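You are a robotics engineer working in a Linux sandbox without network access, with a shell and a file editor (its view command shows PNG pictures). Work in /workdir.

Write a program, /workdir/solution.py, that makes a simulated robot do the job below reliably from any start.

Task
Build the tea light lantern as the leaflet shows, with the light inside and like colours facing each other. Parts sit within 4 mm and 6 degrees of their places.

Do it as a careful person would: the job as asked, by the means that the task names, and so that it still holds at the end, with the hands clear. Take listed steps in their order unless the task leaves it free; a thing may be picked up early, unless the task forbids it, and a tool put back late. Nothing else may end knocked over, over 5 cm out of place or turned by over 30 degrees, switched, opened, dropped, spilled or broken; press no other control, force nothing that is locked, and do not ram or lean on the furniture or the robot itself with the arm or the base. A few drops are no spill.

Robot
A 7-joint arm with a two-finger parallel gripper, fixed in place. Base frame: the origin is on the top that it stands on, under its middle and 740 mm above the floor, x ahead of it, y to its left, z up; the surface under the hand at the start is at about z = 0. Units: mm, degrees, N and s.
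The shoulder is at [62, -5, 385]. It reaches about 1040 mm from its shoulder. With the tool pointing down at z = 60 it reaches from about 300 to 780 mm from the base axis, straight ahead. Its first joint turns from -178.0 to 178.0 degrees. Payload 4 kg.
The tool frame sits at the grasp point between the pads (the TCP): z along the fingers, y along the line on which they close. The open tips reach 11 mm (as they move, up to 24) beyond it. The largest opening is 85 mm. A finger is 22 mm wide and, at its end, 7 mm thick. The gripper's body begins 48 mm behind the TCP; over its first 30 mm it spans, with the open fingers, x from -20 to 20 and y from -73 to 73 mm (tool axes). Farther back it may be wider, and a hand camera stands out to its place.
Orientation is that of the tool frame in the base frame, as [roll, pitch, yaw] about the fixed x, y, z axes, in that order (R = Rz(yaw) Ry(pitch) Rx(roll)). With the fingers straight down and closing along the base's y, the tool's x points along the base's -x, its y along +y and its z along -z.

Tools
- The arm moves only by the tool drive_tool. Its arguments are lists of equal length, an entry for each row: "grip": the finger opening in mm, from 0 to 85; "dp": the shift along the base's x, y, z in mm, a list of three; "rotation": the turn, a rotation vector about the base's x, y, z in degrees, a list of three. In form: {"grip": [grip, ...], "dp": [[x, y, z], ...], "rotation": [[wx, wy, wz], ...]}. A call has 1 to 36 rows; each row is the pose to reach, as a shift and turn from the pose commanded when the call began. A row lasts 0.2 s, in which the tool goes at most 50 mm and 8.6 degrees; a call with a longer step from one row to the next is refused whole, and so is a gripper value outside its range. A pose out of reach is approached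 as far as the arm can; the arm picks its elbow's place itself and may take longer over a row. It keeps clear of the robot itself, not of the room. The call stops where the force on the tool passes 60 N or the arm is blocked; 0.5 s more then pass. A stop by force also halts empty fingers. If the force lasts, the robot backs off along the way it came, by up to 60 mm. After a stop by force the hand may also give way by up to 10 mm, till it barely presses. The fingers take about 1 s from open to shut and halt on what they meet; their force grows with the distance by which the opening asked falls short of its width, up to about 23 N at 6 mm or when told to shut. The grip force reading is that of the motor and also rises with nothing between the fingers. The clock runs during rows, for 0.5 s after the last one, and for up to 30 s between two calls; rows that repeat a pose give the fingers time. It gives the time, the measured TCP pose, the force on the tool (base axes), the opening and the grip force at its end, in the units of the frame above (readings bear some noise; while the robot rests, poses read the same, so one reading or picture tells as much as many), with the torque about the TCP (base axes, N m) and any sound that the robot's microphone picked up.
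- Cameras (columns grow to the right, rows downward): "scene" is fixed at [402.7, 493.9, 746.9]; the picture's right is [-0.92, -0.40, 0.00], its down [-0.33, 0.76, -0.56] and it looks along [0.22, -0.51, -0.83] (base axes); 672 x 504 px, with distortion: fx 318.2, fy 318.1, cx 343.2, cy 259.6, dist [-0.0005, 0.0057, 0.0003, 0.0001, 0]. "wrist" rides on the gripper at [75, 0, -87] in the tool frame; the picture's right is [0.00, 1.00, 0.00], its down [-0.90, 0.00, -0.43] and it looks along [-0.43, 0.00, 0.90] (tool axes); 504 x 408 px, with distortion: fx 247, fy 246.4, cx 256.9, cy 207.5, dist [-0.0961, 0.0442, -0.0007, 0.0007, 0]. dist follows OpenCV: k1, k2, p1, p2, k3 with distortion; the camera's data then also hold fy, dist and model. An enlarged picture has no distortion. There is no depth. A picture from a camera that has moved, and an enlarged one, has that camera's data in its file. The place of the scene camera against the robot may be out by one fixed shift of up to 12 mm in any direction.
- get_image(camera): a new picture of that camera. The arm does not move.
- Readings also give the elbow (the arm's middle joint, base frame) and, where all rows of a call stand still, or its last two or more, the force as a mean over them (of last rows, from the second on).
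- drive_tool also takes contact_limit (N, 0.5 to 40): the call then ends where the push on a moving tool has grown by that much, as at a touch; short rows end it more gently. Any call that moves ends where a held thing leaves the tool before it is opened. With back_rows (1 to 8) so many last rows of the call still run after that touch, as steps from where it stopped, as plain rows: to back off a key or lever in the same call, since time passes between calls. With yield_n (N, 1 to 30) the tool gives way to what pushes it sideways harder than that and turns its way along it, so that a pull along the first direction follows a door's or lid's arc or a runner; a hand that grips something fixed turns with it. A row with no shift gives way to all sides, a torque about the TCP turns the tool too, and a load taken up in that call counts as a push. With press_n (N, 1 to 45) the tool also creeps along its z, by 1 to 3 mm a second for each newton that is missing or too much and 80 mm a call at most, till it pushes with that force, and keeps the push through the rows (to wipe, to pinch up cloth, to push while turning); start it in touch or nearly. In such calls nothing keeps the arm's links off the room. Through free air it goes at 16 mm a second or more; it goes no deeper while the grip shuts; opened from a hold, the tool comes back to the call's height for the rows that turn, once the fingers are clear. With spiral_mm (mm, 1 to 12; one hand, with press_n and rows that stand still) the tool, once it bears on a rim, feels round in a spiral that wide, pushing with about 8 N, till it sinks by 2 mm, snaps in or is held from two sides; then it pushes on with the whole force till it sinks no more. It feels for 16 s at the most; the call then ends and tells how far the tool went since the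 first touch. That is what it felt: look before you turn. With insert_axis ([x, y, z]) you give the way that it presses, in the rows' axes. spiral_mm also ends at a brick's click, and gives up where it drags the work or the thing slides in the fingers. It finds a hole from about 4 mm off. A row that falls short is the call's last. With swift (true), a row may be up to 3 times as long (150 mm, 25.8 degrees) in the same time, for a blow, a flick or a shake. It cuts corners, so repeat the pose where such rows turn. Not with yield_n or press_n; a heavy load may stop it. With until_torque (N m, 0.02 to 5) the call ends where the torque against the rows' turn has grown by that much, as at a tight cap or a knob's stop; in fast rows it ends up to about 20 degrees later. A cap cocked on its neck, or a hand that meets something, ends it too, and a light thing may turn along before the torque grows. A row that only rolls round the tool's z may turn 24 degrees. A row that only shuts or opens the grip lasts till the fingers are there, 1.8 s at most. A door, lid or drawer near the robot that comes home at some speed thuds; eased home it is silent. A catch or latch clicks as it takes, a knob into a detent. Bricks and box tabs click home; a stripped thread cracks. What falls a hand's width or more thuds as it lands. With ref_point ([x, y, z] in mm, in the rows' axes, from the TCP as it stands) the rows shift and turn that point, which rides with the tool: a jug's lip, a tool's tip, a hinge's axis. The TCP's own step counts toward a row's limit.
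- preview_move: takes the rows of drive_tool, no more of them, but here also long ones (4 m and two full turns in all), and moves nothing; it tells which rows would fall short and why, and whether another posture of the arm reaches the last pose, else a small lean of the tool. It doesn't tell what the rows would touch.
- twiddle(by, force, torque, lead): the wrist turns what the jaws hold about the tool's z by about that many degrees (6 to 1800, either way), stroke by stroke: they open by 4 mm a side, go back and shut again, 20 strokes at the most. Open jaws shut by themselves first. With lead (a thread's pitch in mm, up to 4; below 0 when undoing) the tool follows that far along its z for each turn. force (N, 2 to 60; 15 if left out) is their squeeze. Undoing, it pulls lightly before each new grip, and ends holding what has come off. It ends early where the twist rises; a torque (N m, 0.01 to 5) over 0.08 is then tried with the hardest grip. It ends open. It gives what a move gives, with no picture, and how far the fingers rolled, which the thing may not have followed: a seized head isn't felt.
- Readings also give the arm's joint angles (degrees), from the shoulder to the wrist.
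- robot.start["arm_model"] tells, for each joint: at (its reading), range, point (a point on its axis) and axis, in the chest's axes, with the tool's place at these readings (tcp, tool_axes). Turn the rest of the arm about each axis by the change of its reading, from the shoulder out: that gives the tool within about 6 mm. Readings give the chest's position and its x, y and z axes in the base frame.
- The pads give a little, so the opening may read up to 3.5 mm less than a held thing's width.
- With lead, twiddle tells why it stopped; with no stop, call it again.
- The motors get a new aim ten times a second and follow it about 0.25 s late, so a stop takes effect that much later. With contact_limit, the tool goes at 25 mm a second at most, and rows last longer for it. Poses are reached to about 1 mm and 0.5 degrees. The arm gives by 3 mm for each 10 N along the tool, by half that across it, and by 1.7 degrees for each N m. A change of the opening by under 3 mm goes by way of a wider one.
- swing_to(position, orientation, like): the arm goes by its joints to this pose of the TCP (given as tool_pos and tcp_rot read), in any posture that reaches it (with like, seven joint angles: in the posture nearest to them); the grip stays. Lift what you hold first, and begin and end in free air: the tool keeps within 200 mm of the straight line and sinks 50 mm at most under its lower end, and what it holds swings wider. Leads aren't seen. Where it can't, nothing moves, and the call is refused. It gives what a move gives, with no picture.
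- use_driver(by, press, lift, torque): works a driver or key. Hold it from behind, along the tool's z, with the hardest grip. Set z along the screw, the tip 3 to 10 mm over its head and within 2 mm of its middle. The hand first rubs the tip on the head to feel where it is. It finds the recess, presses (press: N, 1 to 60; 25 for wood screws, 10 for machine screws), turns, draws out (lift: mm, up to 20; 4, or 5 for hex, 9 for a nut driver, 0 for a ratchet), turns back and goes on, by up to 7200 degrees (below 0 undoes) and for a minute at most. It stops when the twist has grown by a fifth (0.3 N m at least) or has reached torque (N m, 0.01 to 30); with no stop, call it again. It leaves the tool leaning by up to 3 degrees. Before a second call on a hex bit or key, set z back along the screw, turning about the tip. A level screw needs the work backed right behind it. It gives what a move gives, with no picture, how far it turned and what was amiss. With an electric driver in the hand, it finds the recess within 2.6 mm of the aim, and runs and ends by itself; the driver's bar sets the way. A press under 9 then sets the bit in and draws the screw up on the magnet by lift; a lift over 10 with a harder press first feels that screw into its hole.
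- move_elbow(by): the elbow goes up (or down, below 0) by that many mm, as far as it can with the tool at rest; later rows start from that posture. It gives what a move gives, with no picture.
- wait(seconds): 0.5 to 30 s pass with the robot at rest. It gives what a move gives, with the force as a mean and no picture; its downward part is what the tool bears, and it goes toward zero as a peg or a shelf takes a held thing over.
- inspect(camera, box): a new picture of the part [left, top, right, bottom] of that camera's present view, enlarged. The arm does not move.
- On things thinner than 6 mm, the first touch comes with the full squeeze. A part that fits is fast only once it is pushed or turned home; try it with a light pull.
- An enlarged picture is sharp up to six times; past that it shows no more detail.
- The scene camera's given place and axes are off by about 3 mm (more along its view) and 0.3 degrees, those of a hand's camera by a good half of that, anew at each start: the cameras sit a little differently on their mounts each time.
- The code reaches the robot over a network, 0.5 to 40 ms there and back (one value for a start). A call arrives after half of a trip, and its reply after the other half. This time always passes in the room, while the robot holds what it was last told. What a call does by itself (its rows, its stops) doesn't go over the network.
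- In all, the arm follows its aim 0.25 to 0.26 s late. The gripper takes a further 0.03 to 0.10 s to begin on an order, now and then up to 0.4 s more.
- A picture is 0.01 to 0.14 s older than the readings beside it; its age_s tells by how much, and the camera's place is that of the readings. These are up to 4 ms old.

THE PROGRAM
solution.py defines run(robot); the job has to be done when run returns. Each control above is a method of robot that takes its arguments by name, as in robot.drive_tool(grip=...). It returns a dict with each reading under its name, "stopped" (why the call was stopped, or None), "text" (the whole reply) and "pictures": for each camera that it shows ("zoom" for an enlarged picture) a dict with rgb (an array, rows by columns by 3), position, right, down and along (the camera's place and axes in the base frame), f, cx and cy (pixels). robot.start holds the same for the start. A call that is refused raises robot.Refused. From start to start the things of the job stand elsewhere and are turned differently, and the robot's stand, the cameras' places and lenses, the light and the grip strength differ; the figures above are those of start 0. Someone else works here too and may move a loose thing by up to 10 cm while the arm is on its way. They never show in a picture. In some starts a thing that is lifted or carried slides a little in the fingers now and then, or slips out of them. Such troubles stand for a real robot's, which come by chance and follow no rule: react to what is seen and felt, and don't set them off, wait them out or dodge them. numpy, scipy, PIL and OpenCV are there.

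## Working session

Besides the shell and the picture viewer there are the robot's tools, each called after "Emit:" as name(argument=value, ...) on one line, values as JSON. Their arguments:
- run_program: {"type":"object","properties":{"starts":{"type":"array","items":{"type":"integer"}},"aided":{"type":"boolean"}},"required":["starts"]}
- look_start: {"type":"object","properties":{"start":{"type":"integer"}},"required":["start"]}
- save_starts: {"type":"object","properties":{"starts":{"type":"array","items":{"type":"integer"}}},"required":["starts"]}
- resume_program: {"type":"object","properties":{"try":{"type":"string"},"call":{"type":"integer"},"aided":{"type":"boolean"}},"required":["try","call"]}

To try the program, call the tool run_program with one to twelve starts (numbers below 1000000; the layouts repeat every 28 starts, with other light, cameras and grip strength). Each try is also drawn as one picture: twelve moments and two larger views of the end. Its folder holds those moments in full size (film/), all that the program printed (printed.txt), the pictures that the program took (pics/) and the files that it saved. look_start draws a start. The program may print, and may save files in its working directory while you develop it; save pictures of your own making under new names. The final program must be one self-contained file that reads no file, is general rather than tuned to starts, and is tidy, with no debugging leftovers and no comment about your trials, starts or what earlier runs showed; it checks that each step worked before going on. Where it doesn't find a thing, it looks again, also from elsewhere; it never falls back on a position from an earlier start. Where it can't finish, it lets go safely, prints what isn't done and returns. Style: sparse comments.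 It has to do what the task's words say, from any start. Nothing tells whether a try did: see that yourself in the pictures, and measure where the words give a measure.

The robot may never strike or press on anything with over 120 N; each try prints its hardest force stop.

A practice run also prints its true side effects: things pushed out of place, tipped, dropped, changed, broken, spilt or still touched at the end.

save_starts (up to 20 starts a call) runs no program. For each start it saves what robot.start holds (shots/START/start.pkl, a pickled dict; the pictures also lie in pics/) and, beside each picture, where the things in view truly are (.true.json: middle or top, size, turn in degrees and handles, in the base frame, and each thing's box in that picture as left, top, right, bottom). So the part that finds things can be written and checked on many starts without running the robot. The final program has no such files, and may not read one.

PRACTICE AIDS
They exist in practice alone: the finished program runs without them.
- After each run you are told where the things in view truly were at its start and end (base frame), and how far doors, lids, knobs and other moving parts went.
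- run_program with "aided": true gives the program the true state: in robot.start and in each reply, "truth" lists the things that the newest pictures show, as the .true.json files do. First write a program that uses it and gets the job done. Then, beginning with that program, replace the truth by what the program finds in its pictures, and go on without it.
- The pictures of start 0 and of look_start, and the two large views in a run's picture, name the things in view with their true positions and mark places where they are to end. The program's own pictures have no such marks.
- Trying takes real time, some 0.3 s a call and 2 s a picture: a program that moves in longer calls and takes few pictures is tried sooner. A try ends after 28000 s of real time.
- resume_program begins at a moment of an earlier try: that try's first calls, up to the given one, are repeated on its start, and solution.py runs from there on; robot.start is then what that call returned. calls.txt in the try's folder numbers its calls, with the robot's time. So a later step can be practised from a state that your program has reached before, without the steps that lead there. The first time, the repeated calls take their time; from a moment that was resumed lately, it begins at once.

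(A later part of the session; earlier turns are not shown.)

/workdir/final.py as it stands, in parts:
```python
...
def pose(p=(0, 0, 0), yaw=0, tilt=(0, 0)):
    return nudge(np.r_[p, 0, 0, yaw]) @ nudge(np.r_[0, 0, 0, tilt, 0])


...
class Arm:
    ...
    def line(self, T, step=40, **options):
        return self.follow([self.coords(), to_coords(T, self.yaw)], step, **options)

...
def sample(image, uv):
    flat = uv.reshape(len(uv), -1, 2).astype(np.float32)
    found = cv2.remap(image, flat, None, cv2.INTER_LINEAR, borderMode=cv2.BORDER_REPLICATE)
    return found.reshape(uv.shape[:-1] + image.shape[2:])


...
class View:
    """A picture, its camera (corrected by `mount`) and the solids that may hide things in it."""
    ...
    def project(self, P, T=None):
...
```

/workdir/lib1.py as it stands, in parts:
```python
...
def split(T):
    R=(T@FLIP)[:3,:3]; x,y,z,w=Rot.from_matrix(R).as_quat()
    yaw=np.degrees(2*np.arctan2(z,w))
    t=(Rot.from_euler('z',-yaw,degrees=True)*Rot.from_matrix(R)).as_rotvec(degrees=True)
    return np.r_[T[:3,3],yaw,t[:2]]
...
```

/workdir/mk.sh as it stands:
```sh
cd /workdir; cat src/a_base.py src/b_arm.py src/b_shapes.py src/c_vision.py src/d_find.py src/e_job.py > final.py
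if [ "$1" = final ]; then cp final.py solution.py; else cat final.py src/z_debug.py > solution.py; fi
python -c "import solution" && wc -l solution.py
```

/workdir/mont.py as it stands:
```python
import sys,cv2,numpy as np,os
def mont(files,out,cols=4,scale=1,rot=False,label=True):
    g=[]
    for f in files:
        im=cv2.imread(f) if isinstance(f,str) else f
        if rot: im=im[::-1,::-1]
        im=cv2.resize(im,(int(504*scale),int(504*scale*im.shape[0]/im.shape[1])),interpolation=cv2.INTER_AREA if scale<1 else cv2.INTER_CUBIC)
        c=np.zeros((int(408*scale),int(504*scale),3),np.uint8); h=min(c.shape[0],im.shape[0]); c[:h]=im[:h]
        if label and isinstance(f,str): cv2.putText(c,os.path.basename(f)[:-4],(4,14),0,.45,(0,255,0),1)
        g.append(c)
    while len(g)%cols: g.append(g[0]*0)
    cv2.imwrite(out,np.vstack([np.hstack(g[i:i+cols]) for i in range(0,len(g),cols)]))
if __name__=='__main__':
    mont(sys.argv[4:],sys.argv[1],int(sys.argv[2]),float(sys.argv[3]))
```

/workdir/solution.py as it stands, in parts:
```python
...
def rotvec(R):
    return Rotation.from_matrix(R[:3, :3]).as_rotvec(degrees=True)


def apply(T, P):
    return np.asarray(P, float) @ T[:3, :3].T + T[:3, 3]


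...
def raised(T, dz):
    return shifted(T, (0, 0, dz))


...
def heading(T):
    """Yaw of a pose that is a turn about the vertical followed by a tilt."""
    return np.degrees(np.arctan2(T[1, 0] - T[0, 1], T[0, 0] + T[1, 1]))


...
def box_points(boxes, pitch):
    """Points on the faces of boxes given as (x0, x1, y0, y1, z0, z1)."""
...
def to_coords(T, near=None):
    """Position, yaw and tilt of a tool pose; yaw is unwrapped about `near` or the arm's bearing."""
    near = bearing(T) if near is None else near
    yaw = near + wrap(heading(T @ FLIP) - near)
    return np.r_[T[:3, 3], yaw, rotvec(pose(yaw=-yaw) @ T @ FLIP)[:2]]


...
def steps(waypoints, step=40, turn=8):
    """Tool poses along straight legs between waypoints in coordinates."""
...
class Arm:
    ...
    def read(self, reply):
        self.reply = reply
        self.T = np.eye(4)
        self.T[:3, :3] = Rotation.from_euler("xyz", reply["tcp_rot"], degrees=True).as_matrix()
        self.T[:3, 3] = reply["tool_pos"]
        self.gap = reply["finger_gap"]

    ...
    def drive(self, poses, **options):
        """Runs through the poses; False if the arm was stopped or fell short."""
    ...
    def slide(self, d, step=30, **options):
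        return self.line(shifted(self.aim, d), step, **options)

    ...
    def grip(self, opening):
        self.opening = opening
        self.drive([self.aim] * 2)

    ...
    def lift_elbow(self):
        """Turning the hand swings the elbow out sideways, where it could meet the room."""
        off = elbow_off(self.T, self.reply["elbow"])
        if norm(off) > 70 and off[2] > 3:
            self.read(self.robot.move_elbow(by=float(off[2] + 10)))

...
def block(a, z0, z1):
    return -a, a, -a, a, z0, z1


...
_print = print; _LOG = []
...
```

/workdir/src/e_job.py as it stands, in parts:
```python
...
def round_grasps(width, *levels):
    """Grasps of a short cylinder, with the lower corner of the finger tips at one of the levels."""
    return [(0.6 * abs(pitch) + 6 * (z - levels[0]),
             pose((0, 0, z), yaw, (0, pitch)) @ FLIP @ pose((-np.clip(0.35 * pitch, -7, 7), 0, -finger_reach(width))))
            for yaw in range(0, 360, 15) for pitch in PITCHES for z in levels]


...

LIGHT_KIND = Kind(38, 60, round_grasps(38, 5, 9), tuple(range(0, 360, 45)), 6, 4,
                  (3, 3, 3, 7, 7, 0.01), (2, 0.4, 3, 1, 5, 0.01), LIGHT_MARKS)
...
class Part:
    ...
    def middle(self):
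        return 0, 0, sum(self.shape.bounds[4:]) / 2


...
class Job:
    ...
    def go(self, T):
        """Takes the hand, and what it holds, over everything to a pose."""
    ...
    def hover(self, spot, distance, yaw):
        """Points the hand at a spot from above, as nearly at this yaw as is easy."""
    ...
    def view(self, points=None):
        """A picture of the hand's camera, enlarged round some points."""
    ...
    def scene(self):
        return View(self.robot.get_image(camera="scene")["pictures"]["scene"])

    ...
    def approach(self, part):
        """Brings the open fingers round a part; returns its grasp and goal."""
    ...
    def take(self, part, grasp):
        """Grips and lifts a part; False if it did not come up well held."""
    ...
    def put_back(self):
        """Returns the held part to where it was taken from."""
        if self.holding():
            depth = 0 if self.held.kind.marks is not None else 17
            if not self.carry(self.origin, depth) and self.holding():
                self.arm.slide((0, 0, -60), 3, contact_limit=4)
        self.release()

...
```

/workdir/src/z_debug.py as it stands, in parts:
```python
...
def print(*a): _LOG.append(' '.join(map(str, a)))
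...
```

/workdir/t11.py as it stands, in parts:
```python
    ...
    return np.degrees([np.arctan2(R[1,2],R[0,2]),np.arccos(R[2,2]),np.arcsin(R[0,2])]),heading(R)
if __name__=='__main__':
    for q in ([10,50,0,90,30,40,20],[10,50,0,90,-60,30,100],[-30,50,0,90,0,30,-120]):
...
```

View /workdir/v/a.png

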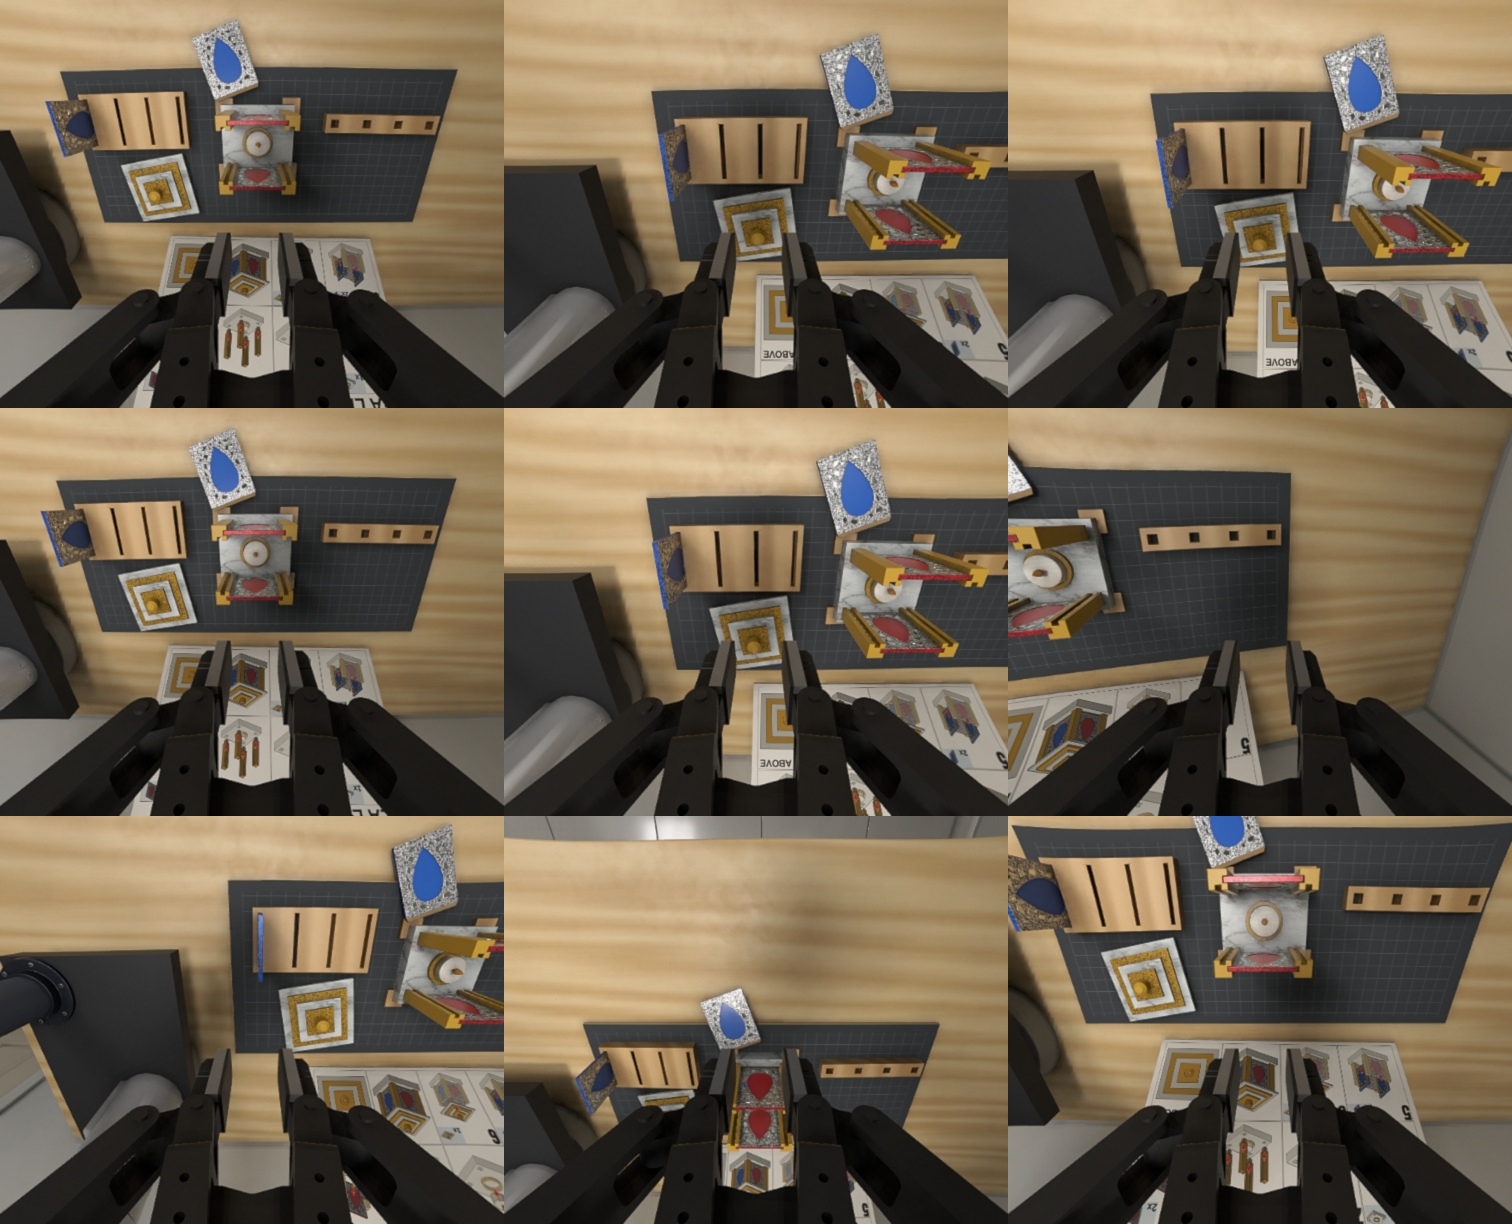

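```bash
cd /workdir; python - <<'E'
import re
s=open('src/e_job.py').read()
s=s.replace("round_grasps(38, 5, 9)","round_grasps(38, 7, 10)")
open('src/e_job.py','w').write(s)
E
cat > src/exp2.py <<'E'

DATA = []
_carry = Job.carry
class Dropped(Exception): pass
DICE = np.random.default_rng(int(_time.time() * 1000) % 100000)
def _drop(s, goal, entry):
    arm = s.arm
    def travel(route):
        poses = steps(route); k = int(DICE.uniform(0.15, 0.95) * len(poses))
        arm.lift_elbow()
        if k > 6: arm.drive(poses[:k - 5]); arm.lift_elbow(); poses = poses[k - 5:]; k = 5
        rows = poses[:k + 4]; b = arm.aim
        arm.read(arm.robot.drive_tool(grip=[float(arm.opening)] * k + [s.held.kind.width + 5.0] * (len(rows) - k), dp=[(T[:3, 3] - b[:3, 3]).tolist() for T in rows], rotation=[rotvec(T[:3, :3] @ b[:3, :3].T).tolist() for T in rows]))
        arm.aim = rows[-1].copy(); arm.yaw = to_coords(arm.aim, arm.yaw)[3]; arm.opening = s.held.kind.width + 5.0
        LAST['drop'] = poses[k][:3, 3]
        return True
    arm.travel = travel
    s.go(raised(goal, entry + 28) @ inv(s.in_hand))
    del arm.travel
    raise Dropped
def _record(s, part):
    s.held = None; s.arm.grip(60); s.arm.slide((0, 0, 60)); old = part.T; part.T = None
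    name = {'tea light': 'tea light', 'post': 'post', 'roof': 'roof', 'red panel': 'red', 'blue panel': 'blue'}[part.name]
    views = []
    def note(v, tag): views.append(dict(tag=tag, pic=dict(v.lens, rgb=cv2.imencode('.png', v.lens['rgb'])[1]), screens=v.screens, truth=LAST['truth']))
    s.hover(s.kit[:3, 3], 350, heading(s.kit) + 90); note(s.view(), 'over'); note(s.scene(), 'scene')
    known = [apply(p.T, p.middle()) for p in s.parts if p.T is not None] + LAST.setdefault('lost', [])
    L = [t for v in views for t in v['truth'] if name in t['name'] and min(norm(np.array(known) - t['centre'], axis=1)) > 12]
    t = L[0] if L else None
    if t:
        c = np.array(t['centre']); LAST['lost'].append(c)
        for yaw in (90, 210, 330):
            try:
                if s.hover(c, 220, heading(s.kit) + yaw):
                    note(s.view(), 'near'); note(s.view(c + box_points([block(65, -20, 40)], 500)), 'zoom')
            except Failure: pass
    _print(part.name, 'from', apply(inv(s.kit), old[:3, 3]).round(), 'let go', apply(inv(s.kit), LAST['drop']).round(), 'rests', (apply(inv(s.kit), t['centre']).round(), round(t['yaw'] - heading(s.kit)), t['tilt'], t['foot_top_z']) if t else None)
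    DATA.append(dict(name=part.name, old=old, truth=t, views=views, kit=s.kit, plinth=s.plinth, mount=s.mount, lost=list(LAST['lost']), parts=[(p.name, p.T) for p in s.parts if p.T is not None]))
    pickle.dump(DATA, open('drops.pkl', 'wb'))
_fit = Job.fit
def fit(s, part):
    if 'mode' not in LAST: LAST['mode'] = DICE.random() < 0.5
    posts_in = all(p.done for p in s.parts if p.name == 'post')
    p = {'post': 0.7 * LAST['mode'], 'tea light': 1, 'roof': 1}.get(part.name, 0.75 if posts_in else 1)
    if DICE.random() < p:
        grasp, goal = s.approach(part)
        if s.take(part, grasp):
            try: _drop(s, goal, part.kind.entry)
            except Dropped: _record(s, part)
            return
        s.put_back()
    _fit(s, part)
Job.fit = fit
E
sh mk.sh; cat src/exp2.py >> solution.py
```

```text
1143 solution.py
```

Emit:
run_program(starts=[12,13,14,15,16,17], aided=true)

```text
start 12: the program ran to its end; ended at 371 s after 308 calls; force stops 0; side effects: none; picture: runs/014_start12/film.png
truly, at the start (base frame, mm): battery tea light middle [769.0, 187.0, 27.0], turned 29.0 degrees; grooved lantern post middle [675.0, 115.0, 70.0], turned 0.0 degrees; grooved lantern post middle [728.0, 115.0, 70.0], turned 0.0 degrees; grooved lantern post middle [781.0, 115.0, 70.0], turned 0.0 degrees; grooved lantern post middle [834.0, 115.0, 70.0], turned 0.0 degrees; red window panel middle [425.0, 120.0, 58.0], turned -90.0 degrees; blue window panel middle [375.0, 120.0, 58.0], turned -90.0 degrees; red window panel middle [325.0, 120.0, 58.0], turned -90.0 degrees; blue window panel middle [275.0, 120.0, 58.0], turned -90.0 degrees; stepped lantern roof middle [355.0, 4.0, 33.0], turned 171.0 degrees; lantern leaflet middle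 [559.0, -206.0, 133.0], turned -179.0 degrees; marble lantern plinth middle [550.0, 85.0, 23.0], turned -180.0 degrees; black project board middle [550.0, 60.0, 15.0], turned -180.0 degrees
truly, at the end (base frame, mm): battery tea light middle [699.0, 156.0, 27.0], turned 4.0 degrees; grooved lantern post middle [490.0, 118.0, 41.0], turned -87.0 degrees; grooved lantern post middle [692.0, 120.0, 87.0], turned 45.0 degrees; grooved lantern post middle [668.0, 85.0, 17.0], turned -95.0 degrees; grooved lantern post middle [593.0, 43.0, 74.0], turned 90.0 degrees; red window panel middle [472.0, -2.0, 25.0], turned 162.0 degrees; blue window panel middle [423.0, 121.0, 48.0], turned -87.0 degrees; red window panel middle [519.0, 66.0, 48.0], turned -162.0 degrees; blue window panel middle [399.0, 108.0, 46.0], turned -89.0 degrees; stepped lantern roof middle [372.0, 7.0, 33.0], turned 171.0 degrees; black project board middle [550.0, 60.0, 15.0], turned 180.0 degrees; marble lantern plinth middle [550.0, 85.0, 23.0], turned -180.0 degrees; lantern leaflet middle [559.0, -206.0, 133.0], turned -179.0 degrees
tea light from [219. 102.   9.] let go [146.  69. 205.] rests (array([149.,  72.,  27.]), 4, 0, [8.0, 46.0])
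post from [125.  30.  28.] let go [  0.  38. 183.] rests (array([-62.,  33.,  41.]), -87, 92, [30.0, 52.0])
post from [231.  30.  28.] let go [162.  12. 272.] rests (array([118.,   1.,  17.]), -95, 90, [8.0, 26.0])
post from [178.  30.  28.] let go [136.  34. 183.] rests (array([142.,  36.,  87.]), 45, 0, [28.0, 145.0])
red panel from [-125.   35.    8.] let go [-64.  -4. 216.] rests (array([-81., -84.,  25.]), 155, 107, [8.0, 41.0])
red panel from [-225.   35.    8.] let go [-37.  41. 236.] rests (array([-31., -17.,  48.]), -162, 97, [38.0, 57.0])
blue panel from [-175.   35.    8.] let go [-138.   29.  202.] rests (array([-127.,   36.,   48.]), -87, 70, [28.0, 67.0])
blue panel from [-275.   35.    8.] let go [-175.   20.  196.] rests (array([-151.,   23.,   46.]), -90, 72, [29.0, 64.0])
roof from [-232. -100.    8.] let go [-165.  -72.  205.] rests (array([-178.,  -78.,   33.]), 171, 0, [8.0, 58.0])
The lantern is built. FALSE:

start 13: the program ran to its end; ended at 351 s after 277 calls; force stops 0; side effects: none; picture: runs/014_start13/film.png
truly, at the start (base frame, mm): battery tea light middle [540.0, 130.0, 27.0], turned 112.0 degrees; grooved lantern post middle [625.0, 265.0, 70.0], turned 0.0 degrees; grooved lantern post middle [678.0, 265.0, 70.0], turned 0.0 degrees; grooved lantern post middle [731.0, 265.0, 70.0], turned 0.0 degrees; grooved lantern post middle [784.0, 265.0, 70.0], turned 0.0 degrees; red window panel middle [375.0, 270.0, 58.0], turned -90.0 degrees; blue window panel middle [325.0, 270.0, 58.0], turned -90.0 degrees; red window panel middle [275.0, 270.0, 58.0], turned -90.0 degrees; blue window panel middle [225.0, 270.0, 58.0], turned -90.0 degrees; stepped lantern roof middle [336.0, 109.0, 33.0], turned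 0.0 degrees; lantern leaflet middle [500.0, -60.0, 133.0], turned 180.0 degrees; marble lantern plinth middle [500.0, 235.0, 23.0], turned -180.0 degrees; black project board middle [500.0, 210.0, 15.0], turned -180.0 degrees
truly, at the end (base frame, mm): battery tea light middle [514.0, 197.0, 54.0], turned 77.0 degrees; grooved lantern post middle [459.0, 277.0, 74.0], turned -90.0 degrees; grooved lantern post middle [543.0, 277.0, 74.0], turned -180.0 degrees; grooved lantern post middle [458.0, 193.0, 74.0], turned 0.0 degrees; grooved lantern post middle [543.0, 193.0, 74.0], turned 90.0 degrees; red window panel middle [396.0, 274.0, 34.0], turned -76.0 degrees; blue window panel middle [543.0, 234.0, 82.0], turned -90.0 degrees; red window panel middle [500.0, 277.0, 82.0], turned -180.0 degrees; blue window panel middle [387.0, 221.0, 31.0], turned -78.0 degrees; stepped lantern roof middle [355.0, 135.0, 31.0], turned -134.0 degrees; lantern leaflet middle [500.0, -60.0, 133.0], turned 180.0 degrees; black project board middle [500.0, 210.0, 15.0], turned 180.0 degrees; marble lantern plinth middle [500.0, 235.0, 23.0], turned 180.0 degrees
tea light from [  40. -105.    8.] let go [  7. -17. 114.] rests (array([ 14., -37.,  54.]), 77, 12, [30.0, 78.0])
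red panel from [-125.   35.    8.] let go [-125.   35.  223.] rests (array([-123.,   35.,   80.]), -104, 0, [30.0, 129.0])
blue panel from [-275.   35.    9.] let go [-142.   15.  220.] rests (array([-114.,   18.,   39.]), -87, 89, [35.0, 42.0])
roof from [-164. -126.    8.] let go [-54. -42. 231.] rests (array([-145., -101.,   31.]), -134, 145, [-22.0, 85.0])
The lantern is built. FALSE:

start 14: the program ran to its end; ended at 430 s after 319 calls; force stops 0; side effects: none; picture: runs/014_start14/film.png
truly, at the start (base frame, mm): battery tea light middle [547.0, 359.0, 27.0], turned 19.0 degrees; grooved lantern post middle [375.0, 235.0, 70.0], turned -180.0 degrees; grooved lantern post middle [322.0, 235.0, 70.0], turned -180.0 degrees; grooved lantern post middle [269.0, 235.0, 70.0], turned -180.0 degrees; grooved lantern post middle [216.0, 235.0, 70.0], turned -180.0 degrees; red window panel middle [625.0, 230.0, 58.0], turned 90.0 degrees; blue window panel middle [675.0, 230.0, 58.0], turned 90.0 degrees; red window panel middle [725.0, 230.0, 58.0], turned 90.0 degrees; blue window panel middle [775.0, 230.0, 58.0], turned 90.0 degrees; stepped lantern roof middle [747.0, 363.0, 33.0], turned -87.0 degrees; lantern leaflet middle [498.0, 550.0, 133.0], turned -2.0 degrees; marble lantern plinth middle [500.0, 265.0, 23.0], turned 0.0 degrees; black project board middle [500.0, 290.0, 15.0], turned 0.0 degrees
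truly, at the end (base frame, mm): battery tea light middle [549.0, 362.0, 27.0], turned 17.0 degrees; grooved lantern post middle [542.0, 307.0, 74.0], turned -180.0 degrees; grooved lantern post middle [378.0, 267.0, 67.0], turned -134.0 degrees; grooved lantern post middle [542.0, 223.0, 74.0], turned 90.0 degrees; grooved lantern post middle [323.0, 175.0, 17.0], turned -56.0 degrees; red window panel middle [622.0, 268.0, 67.0], turned 69.0 degrees; blue window panel middle [674.0, 229.0, 58.0], turned 90.0 degrees; red window panel middle [502.0, 88.0, 3.0], turned -50.0 degrees; blue window panel middle [397.0, 187.0, 23.0], turned 111.0 degrees; stepped lantern roof middle [747.0, 360.0, 33.0], turned -84.0 degrees; black project board middle [500.0, 290.0, 15.0], turned 0.0 degrees; marble lantern plinth middle [500.0, 265.0, 23.0], turned 0.0 degrees; lantern leaflet middle [498.0, 550.0, 133.0], turned -2.0 degrees
tea light from [-47. -94.   8.] let go [-40. -80. 114.] rests (array([-50., -97.,  27.]), -163, 0, [8.0, 46.0])
post from [178.  30.  28.] let go [110.  -6. 183.] rests (array([121.,  -2.,  67.]), -314, 0, [8.0, 125.0])
post from [284.  30.  28.] let go [126.  38. 183.] rests (array([176.,  90.,  17.]), -235, 90, [8.0, 26.0])
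red panel from [-225.   34.    9.] let go [-151.   36.  253.] rests (array([ -3., 177.,   3.]), -230, 90, [0.0, 5.0])
red panel from [-125.   34.    8.] let go [-62.  -4. 232.] rests (array([-123.,   -3.,   67.]), -111, 90, [30.0, 104.0])
blue panel from [-174.   34.    8.] let go [-179.   34.  222.] rests (array([-176.,   36.,   58.]), -90, 0, [8.0, 107.0])
blue panel from [-275.   36.    8.] let go [ 42.  -0. 253.] rests (array([102.,  78.,  23.]), -69, 87, [8.0, 38.0])
roof from [-247.  -98.    8.] let go [-245.  -98.  231.] rests (array([-248.,  -95.,   33.]), -264, 0, [8.0, 58.0])
The lantern is built. FALSE:

start 15: the program ran to its end; ended at 365 s after 303 calls; force stops 0; side effects: none; picture: runs/014_start15/film.png
truly, at the start (base frame, mm): battery tea light middle [500.0, 56.0, 27.0], turned 136.0 degrees; grooved lantern post middle [575.0, 215.0, 70.0], turned 0.0 degrees; grooved lantern post middle [628.0, 215.0, 70.0], turned 0.0 degrees; grooved lantern post middle [681.0, 215.0, 70.0], turned 0.0 degrees; grooved lantern post middle [734.0, 215.0, 70.0], turned 0.0 degrees; red window panel middle [325.0, 220.0, 58.0], turned -90.0 degrees; blue window panel middle [275.0, 220.0, 58.0], turned -90.0 degrees; red window panel middle [225.0, 220.0, 58.0], turned -90.0 degrees; blue window panel middle [175.0, 220.0, 58.0], turned -90.0 degrees; stepped lantern roof middle [220.0, 77.0, 33.0], turned 93.0 degrees; lantern leaflet middle [459.0, -113.0, 133.0], turned 179.0 degrees; marble lantern plinth middle [450.0, 185.0, 23.0], turned -180.0 degrees; black project board middle [450.0, 160.0, 15.0], turned -180.0 degrees
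truly, at the end (base frame, mm): battery tea light middle [451.0, 185.0, 51.0], turned 132.0 degrees; grooved lantern post middle [409.0, 227.0, 74.0], turned -90.0 degrees; grooved lantern post middle [493.0, 144.0, 74.0], turned 90.0 degrees; grooved lantern post middle [493.0, 227.0, 74.0], turned -180.0 degrees; grooved lantern post middle [409.0, 143.0, 74.0], turned 0.0 degrees; red window panel middle [395.0, 305.0, 10.0], turned -4.0 degrees; blue window panel middle [386.0, 300.0, 16.0], turned 3.0 degrees; red window panel middle [331.0, 158.0, 28.0], turned -51.0 degrees; blue window panel middle [242.0, 214.0, 33.0], turned -99.0 degrees; stepped lantern roof middle [311.0, 110.0, 42.0], turned 96.0 degrees; black project board middle [450.0, 160.0, 15.0], turned -180.0 degrees; marble lantern plinth middle [451.0, 185.0, 23.0], turned -180.0 degrees; lantern leaflet middle [459.0, -113.0, 133.0], turned 179.0 degrees
tea light from [  50. -129.    8.] let go [ 0.  1. 97.] rests (array([-0., -0., 51.]), 132, 0, [32.0, 70.0])
red panel from [-225.   35.    8.] let go [-76.  41. 253.] rests (array([-113.,   -6.,   44.]), -46, 90, [8.0, 80.0])
red panel from [-124.   35.    8.] let go [-132.   36.  222.] rests (array([-57., 109.,  19.]), -15, 106, [0.0, 39.0])
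blue panel from [-175.   35.    8.] let go [-106.   24.  253.] rests None
blue panel from [-275.   35.    8.] let go [-244.   30.  200.] rests (array([-208.,   29.,   33.]), -99, 90, [30.0, 35.0])
roof from [-229. -109.    8.] let go [-132.  -61.  231.] rests (array([-139.,  -75.,   42.]), 96, 17, [1.0, 83.0])
The lantern is built. FALSE:

start 16: the program ran to its end; ended at 1500 s after 1285 calls; force stops 0; side effects: none; picture: runs/014_start16/film.png
truly, at the start (base frame, mm): battery tea light middle [734.0, 106.0, 27.0], turned -14.0 degrees; grooved lantern post middle [675.0, 165.0, 70.0], turned 0.0 degrees; grooved lantern post middle [728.0, 165.0, 70.0], turned 0.0 degrees; grooved lantern post middle [781.0, 165.0, 70.0], turned 0.0 degrees; grooved lantern post middle [834.0, 165.0, 70.0], turned 0.0 degrees; red window panel middle [425.0, 170.0, 58.0], turned -90.0 degrees; blue window panel middle [375.0, 170.0, 58.0], turned -90.0 degrees; red window panel middle [325.0, 170.0, 58.0], turned -90.0 degrees; blue window panel middle [275.0, 170.0, 58.0], turned -90.0 degrees; stepped lantern roof middle [334.0, 35.0, 33.0], turned 128.0 degrees; lantern leaflet middle [553.0, -163.0, 133.0], turned -179.0 degrees; marble lantern plinth middle [550.0, 135.0, 23.0], turned -180.0 degrees; black project board middle [550.0, 110.0, 15.0], turned -180.0 degrees
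truly, at the end (base frame, mm): battery tea light middle [551.0, 136.0, 51.0], turned 101.0 degrees; grooved lantern post middle [510.0, 178.0, 74.0], turned -90.0 degrees; grooved lantern post middle [594.0, 178.0, 74.0], turned 180.0 degrees; grooved lantern post middle [510.0, 94.0, 74.0], turned 1.0 degrees; grooved lantern post middle [594.0, 94.0, 74.0], turned 90.0 degrees; red window panel middle [463.0, 136.0, 34.0], turned -127.0 degrees; blue window panel middle [556.0, 133.0, 68.0], turned -103.0 degrees; red window panel middle [552.0, 179.0, 82.0], turned 179.0 degrees; blue window panel middle [279.0, 172.0, 58.0], turned -90.0 degrees; stepped lantern roof middle [336.0, 36.0, 33.0], turned 128.0 degrees; black project board middle [552.0, 111.0, 15.0], turned 180.0 degrees; marble lantern plinth middle [552.0, 136.0, 23.0], turned -180.0 degrees
tea light from [184. -29.   8.] let go [  1.   1. 114.] rests (array([ 0., -1., 51.]), 95, 0, [32.0, 70.0])
red panel from [-125.   36.    8.] let go [-124.   35.  222.] rests (array([-89.,   1.,  34.]), -129, 89, [30.0, 38.0])
blue panel from [-175.   35.    8.] let go [ 42.  -0. 253.] rests (array([ 4., -1., 69.]), -99, 43, [31.0, 108.0])
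Stopped: the blue panel would not go in. Not in place: tea light, red panel, blue panel, blue panel, roof. FALSE: lower/blue panel carry/blue panel lower/blue panel carry/blue panel lower/blue panel carry/blue panel lower/blue panel carry/blue panel lower/blue panel carry/blue panel lower/blue panel carry/blue panel

start 17: the program ran to its end; ended at 372 s after 306 calls; force stops 0; side effects: none; picture: runs/014_start17/film.png
truly, at the start (base frame, mm): battery tea light middle [567.0, -10.0, 27.0], turned 3.0 degrees; grooved lantern post middle [725.0, 115.0, 70.0], turned 0.0 degrees; grooved lantern post middle [778.0, 115.0, 70.0], turned 0.0 degrees; grooved lantern post middle [831.0, 115.0, 70.0], turned 0.0 degrees; grooved lantern post middle [884.0, 115.0, 70.0], turned 0.0 degrees; red window panel middle [475.0, 120.0, 58.0], turned -90.0 degrees; blue window panel middle [425.0, 120.0, 58.0], turned -90.0 degrees; red window panel middle [375.0, 120.0, 58.0], turned -90.0 degrees; blue window panel middle [325.0, 120.0, 58.0], turned -90.0 degrees; stepped lantern roof middle [340.0, -23.0, 33.0], turned 99.0 degrees; marble lantern plinth middle [600.0, 85.0, 23.0], turned -180.0 degrees; black project board middle [600.0, 60.0, 15.0], turned -180.0 degrees
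truly, at the end (base frame, mm): battery tea light middle [586.0, 45.0, 54.0], turned 63.0 degrees; grooved lantern post middle [643.0, 127.0, 74.0], turned 180.0 degrees; grooved lantern post middle [557.0, 127.0, 74.0], turned -90.0 degrees; grooved lantern post middle [557.0, 43.0, 74.0], turned 0.0 degrees; red window panel middle [479.0, 123.0, 33.0], turned -88.0 degrees; blue window panel middle [498.0, 114.0, 37.0], turned -83.0 degrees; red window panel middle [600.0, 113.0, 70.0], turned -91.0 degrees; blue window panel middle [496.0, 85.0, 42.0], turned -89.0 degrees; stepped lantern roof middle [605.0, 85.0, 149.0], turned 89.0 degrees; marble lantern plinth middle [599.0, 85.0, 23.0], turned 180.0 degrees; black project board middle [600.0, 60.0, 15.0], turned -180.0 degrees; lantern leaflet middle [600.0, -210.0, 133.0], turned 180.0 degrees
tea light from [-33. -95.   8.] let go [-11. -32. 114.] rests (array([-13., -40.,  54.]), 63, 11, [31.0, 77.0])
red panel from [-226.   35.    8.] let go [ -1.  42. 252.] rests (array([  7.,  41., 156.]), -169, 52, [96.0, 215.0])
red panel from [-126.   35.    8.] let go [-127.   35.  223.] rests (array([-146.,   38.,   70.]), -90, 37, [29.0, 111.0])
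blue panel from [-175.   35.    9.] let go [-107.   24.  254.] rests (array([-102.,   29.,   37.]), -83, 93, [32.0, 42.0])
blue panel from [-276.   35.    8.] let go [-43.   0. 240.] rests (array([-107.,    0.,   43.]), -90, 87, [38.0, 48.0])
roof from [-199.  -87.    8.] let go [ -1.   1. 218.] rests (array([  5.,   0., 149.]), 89, 0, [124.0, 175.0])
The lantern is built. FALSE:
```

```bash
cd /workdir; cat > t13.py <<'E'
from dev import *
def load(pat='runs/014_*'):
    D=[]
    for f in sorted(glob.glob(pat+'/drops.pkl')):
        for k,d in enumerate(pickle.load(open(f,'rb'))):
            d['id']=f.split('/')[1][9:]+'.%d'%k; D.append(d)
    return D
def pic(v): return dict(v['pic'],rgb=cv2.imdecode(v['pic']['rgb'],1))
if __name__=='__main__':
    ims=[]
    for d in load():
        z=[v for v in d['views'] if v['tag']=='zoom']
        if z:
            im=pic(z[0])['rgb'][:,:,::-1].copy(); cv2.putText(im,d['id']+' '+d['name'],(4,30),0,1,(0,255,0),2); ims.append(im)
    mont(ims[:20],'v/a.png',5,.62); mont(ims[20:],'v/b.png',5,.62)
E
python t13.py
```

```text
(no output)
```

View /workdir/v/a.png

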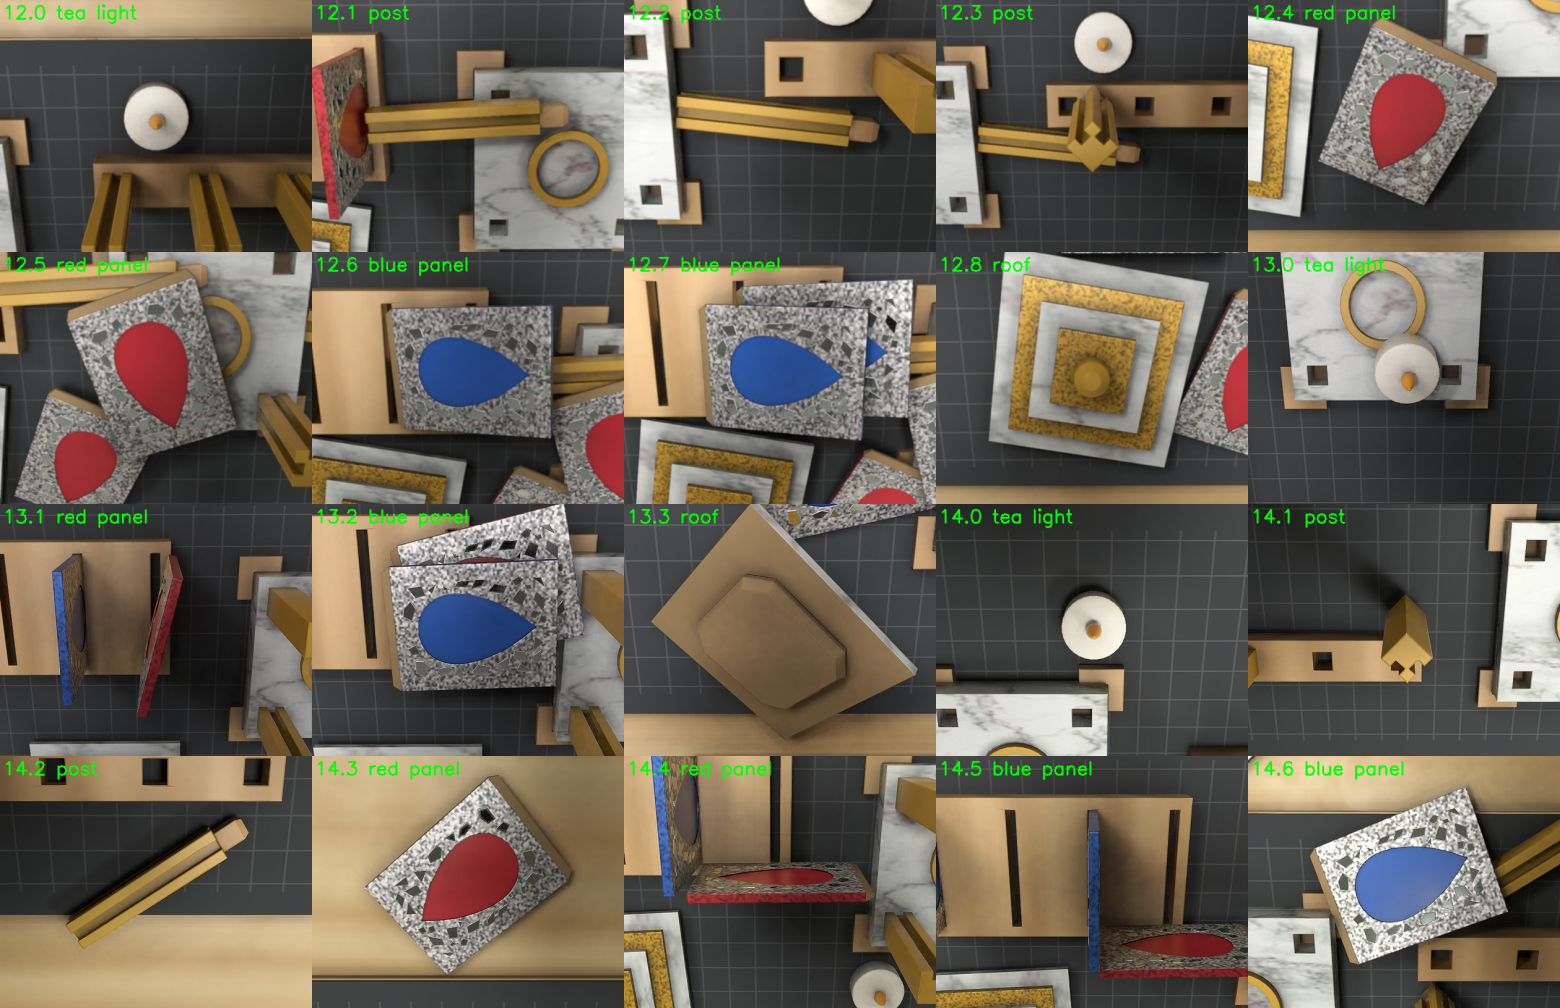

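View /workdir/v/b.png

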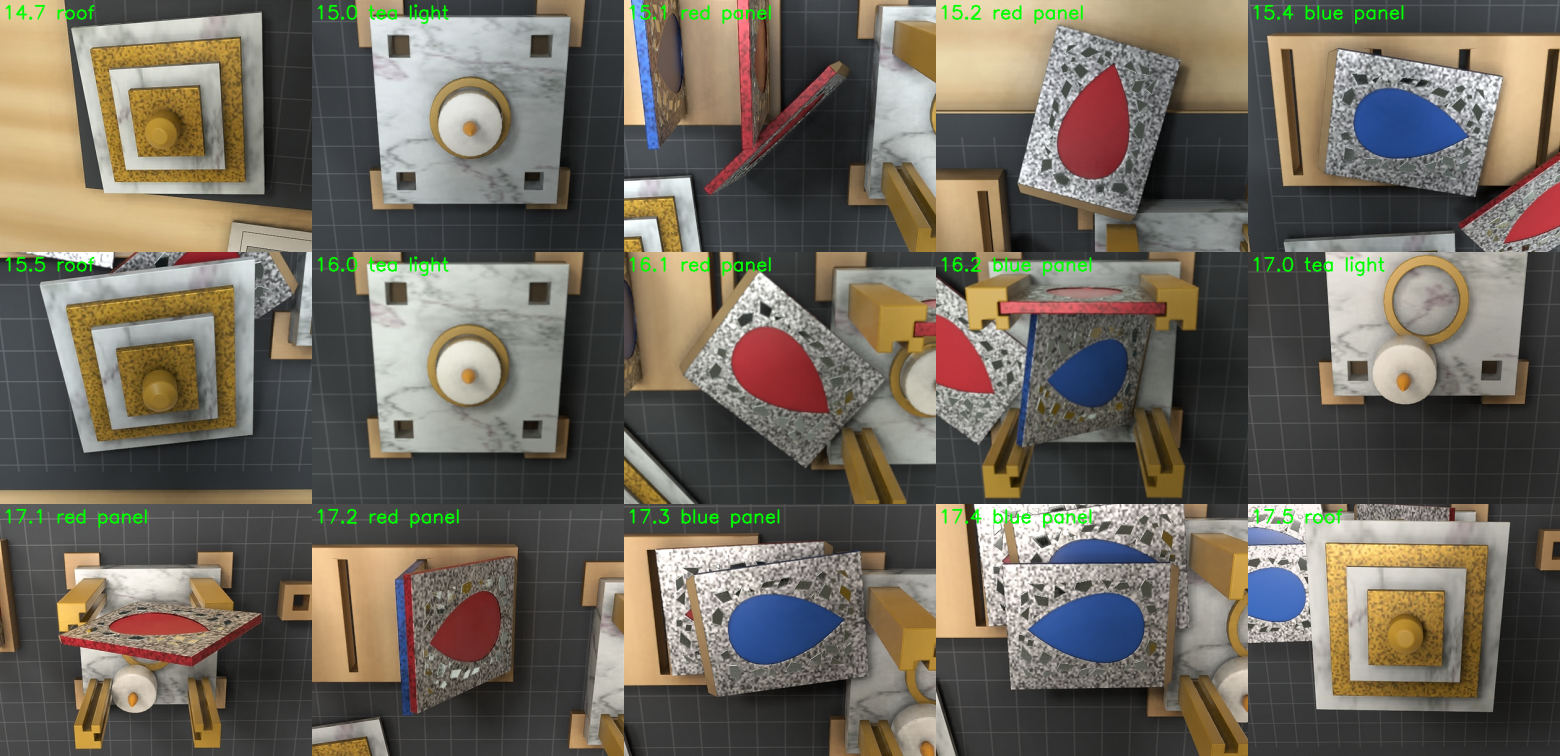

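```bash
cd /workdir; cat > t14.py <<'E'
from t13 import *
D={d['id']:d for d in load()}
def ortho(v,T,half,k=6):
    g=(np.arange(-half[0]*k,half[0]*k)+.5)/k; h=(np.arange(-half[1]*k,half[1]*k)+.5)/k
    x,y=np.meshgrid(g,-h); P=apply(T,np.dstack([x,y,0*x]))
    return sample(v.lens['rgb'].astype(np.float32),v.project(P)).astype(np.uint8)
def grid(im,half,k,step=10):
    im=im[:,:,::-1].copy()
    for a in range(-half[0]//step*step,half[0]+1,step):
        X=int((a+half[0])*k); cv2.line(im,(X,0),(X,10),(0,255,0),1); cv2.putText(im,str(a),(X-10,22),0,.35,(0,255,0),1)
    for a in range(-half[1]//step*step,half[1]+1,step):
        Y=int((half[1]-a)*k); cv2.line(im,(0,Y),(10,Y),(0,255,0),1); cv2.putText(im,str(a),(12,Y+4),0,.35,(0,255,0),1)
    return im
if __name__=='__main__':
    d=D['14.3']; print(d['truth'])
    V=[View(pic(v),d['mount']) for v in d['views'] if v['tag']=='zoom']
    t=d['truth']; T=pose((*t['centre'][:2],5),t['yaw'])
    ims=[grid(ortho(v,T,(45,60),5),(45,60),5) for v in V]
    d=D['15.0']; V=[View(pic(v),d['mount']) for v in d['views'] if v['tag']=='zoom']
    im2=[grid(ortho(v,raised(d['kit'],z),(75,75),3),(75,75),3) for v,z in zip(V,(20,20,20))]
    cv2.imwrite('v/a.png',np.vstack([np.hstack(ims),np.hstack(im2)]))
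E
python t14.py
```

```text
{'name': 'red window panel', 'centre': [502.0, 88.0, 3.0], 'size': [74.0, 5.0, 99.0], 'yaw': -50.0, 'tilt': 90, 'foot_top_z': [0.0, 5.0]}
```

View /workdir/v/a.png

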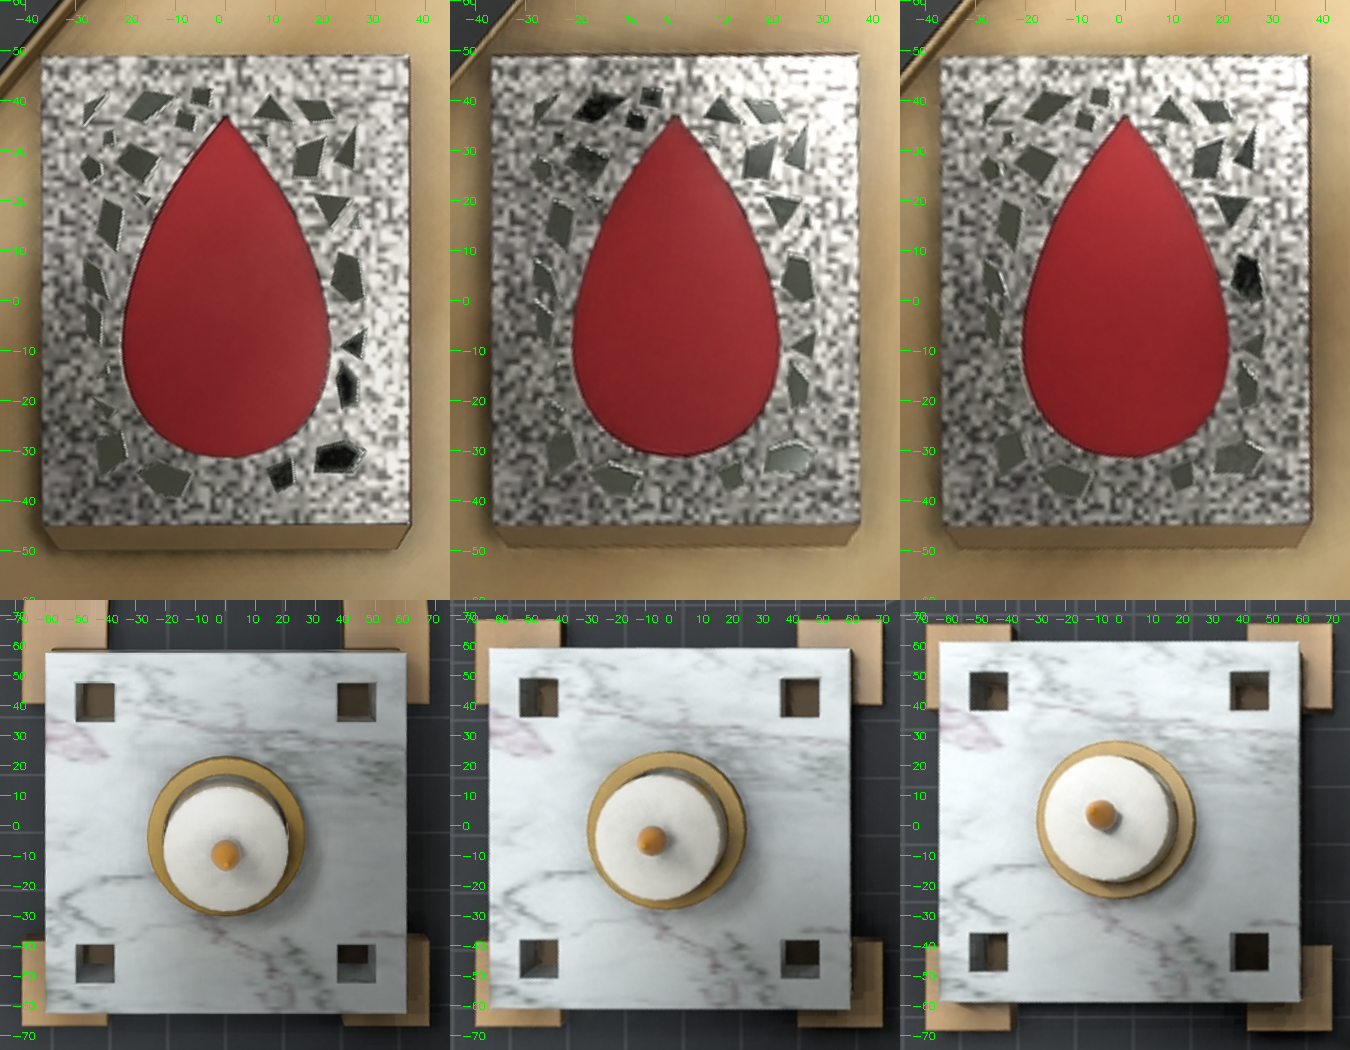

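```bash
cd /workdir; cat > t15.py <<'E'
from t14 import *
d=D['14.3']; V=[View(pic(v),d['mount']) for v in d['views'] if v['tag']=='zoom']
t=d['truth']; T=pose((*t['centre'][:2],5),t['yaw'])
im=ortho(V[0],T,(45,60),10).astype(float); r,g,b=im.transpose(2,0,1)
m=((r-g)>45)&(r>1.8*g)
for y in (-31,-30.5,-29,-26,-22,-16,-9,-2,5,12,19,26,32,35,36,37):
    row=m[int((60-y)*10),150:750]; i=np.flatnonzero(row)
    print(y, ((i[0]+150)/10-45,(i[-1]+151)/10-45) if len(i) else None)
col=m[:,448:456].any(1); i=np.flatnonzero(col); print(60-i[0]/10,60-(i[-1]+1)/10)
ims=[]
for id,c,z,h in (('15.4',(-200,35),30,(110,75)),('12.2',(150,30),28,(110,75))):
    d=D[id]; V=[View(pic(v),d['mount']) for v in d['views'] if v['tag']=='near']
    ims.append(np.hstack([grid(ortho(v,d['kit']@pose((*c,z)),h,3),h,3) for v in V[:2]]))
cv2.imwrite('v/a.png',np.vstack(ims))
ims=[]
for id in ('12.1','12.2','14.2','14.1','13.0','17.0'):
    d=D[id]
    for tag in ('over','zoom'):
        v=[View(pic(v),d['mount']) for v in d['views'] if v['tag']==tag][0]
        r,g,b=cv2.split(v.rgb+5); y=(g-b)/(g+b)
        ims.append(cv2.applyColorMap((np.clip(y/.6,0,1)*255).astype(np.uint8),cv2.COLORMAP_JET))
mont(ims,'v/b.png',4,.75)
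E
python t15.py
```

```text
-31 (np.float64(-3.700000000000003), np.float64(4.299999999999997))
-30.5 (np.float64(-6.100000000000001), np.float64(6.399999999999999))
-29 (np.float64(-9.799999999999997), np.float64(10.100000000000001))
-26 (np.float64(-13.8), np.float64(14.200000000000003))
-22 (np.float64(-17.0), np.float64(17.4))
-16 (np.float64(-19.4), np.float64(19.599999999999994))
-9 (np.float64(-20.4), np.float64(20.599999999999994))
-2 (np.float64(-19.7), np.float64(20.0))
5 (np.float64(-18.1), np.float64(18.5))
12 (np.float64(-15.600000000000001), np.float64(15.899999999999999))
19 (np.float64(-12.399999999999999), np.float64(12.799999999999997))
26 (np.float64(-8.200000000000003), np.float64(8.299999999999997))
32 (np.float64(-3.799999999999997), np.float64(4.0))
35 (np.float64(-1.5), np.float64(1.3999999999999986))
36 (np.float64(-0.6000000000000014), np.float64(0.7999999999999972))
37 None
36.4 -31.400000000000006
```

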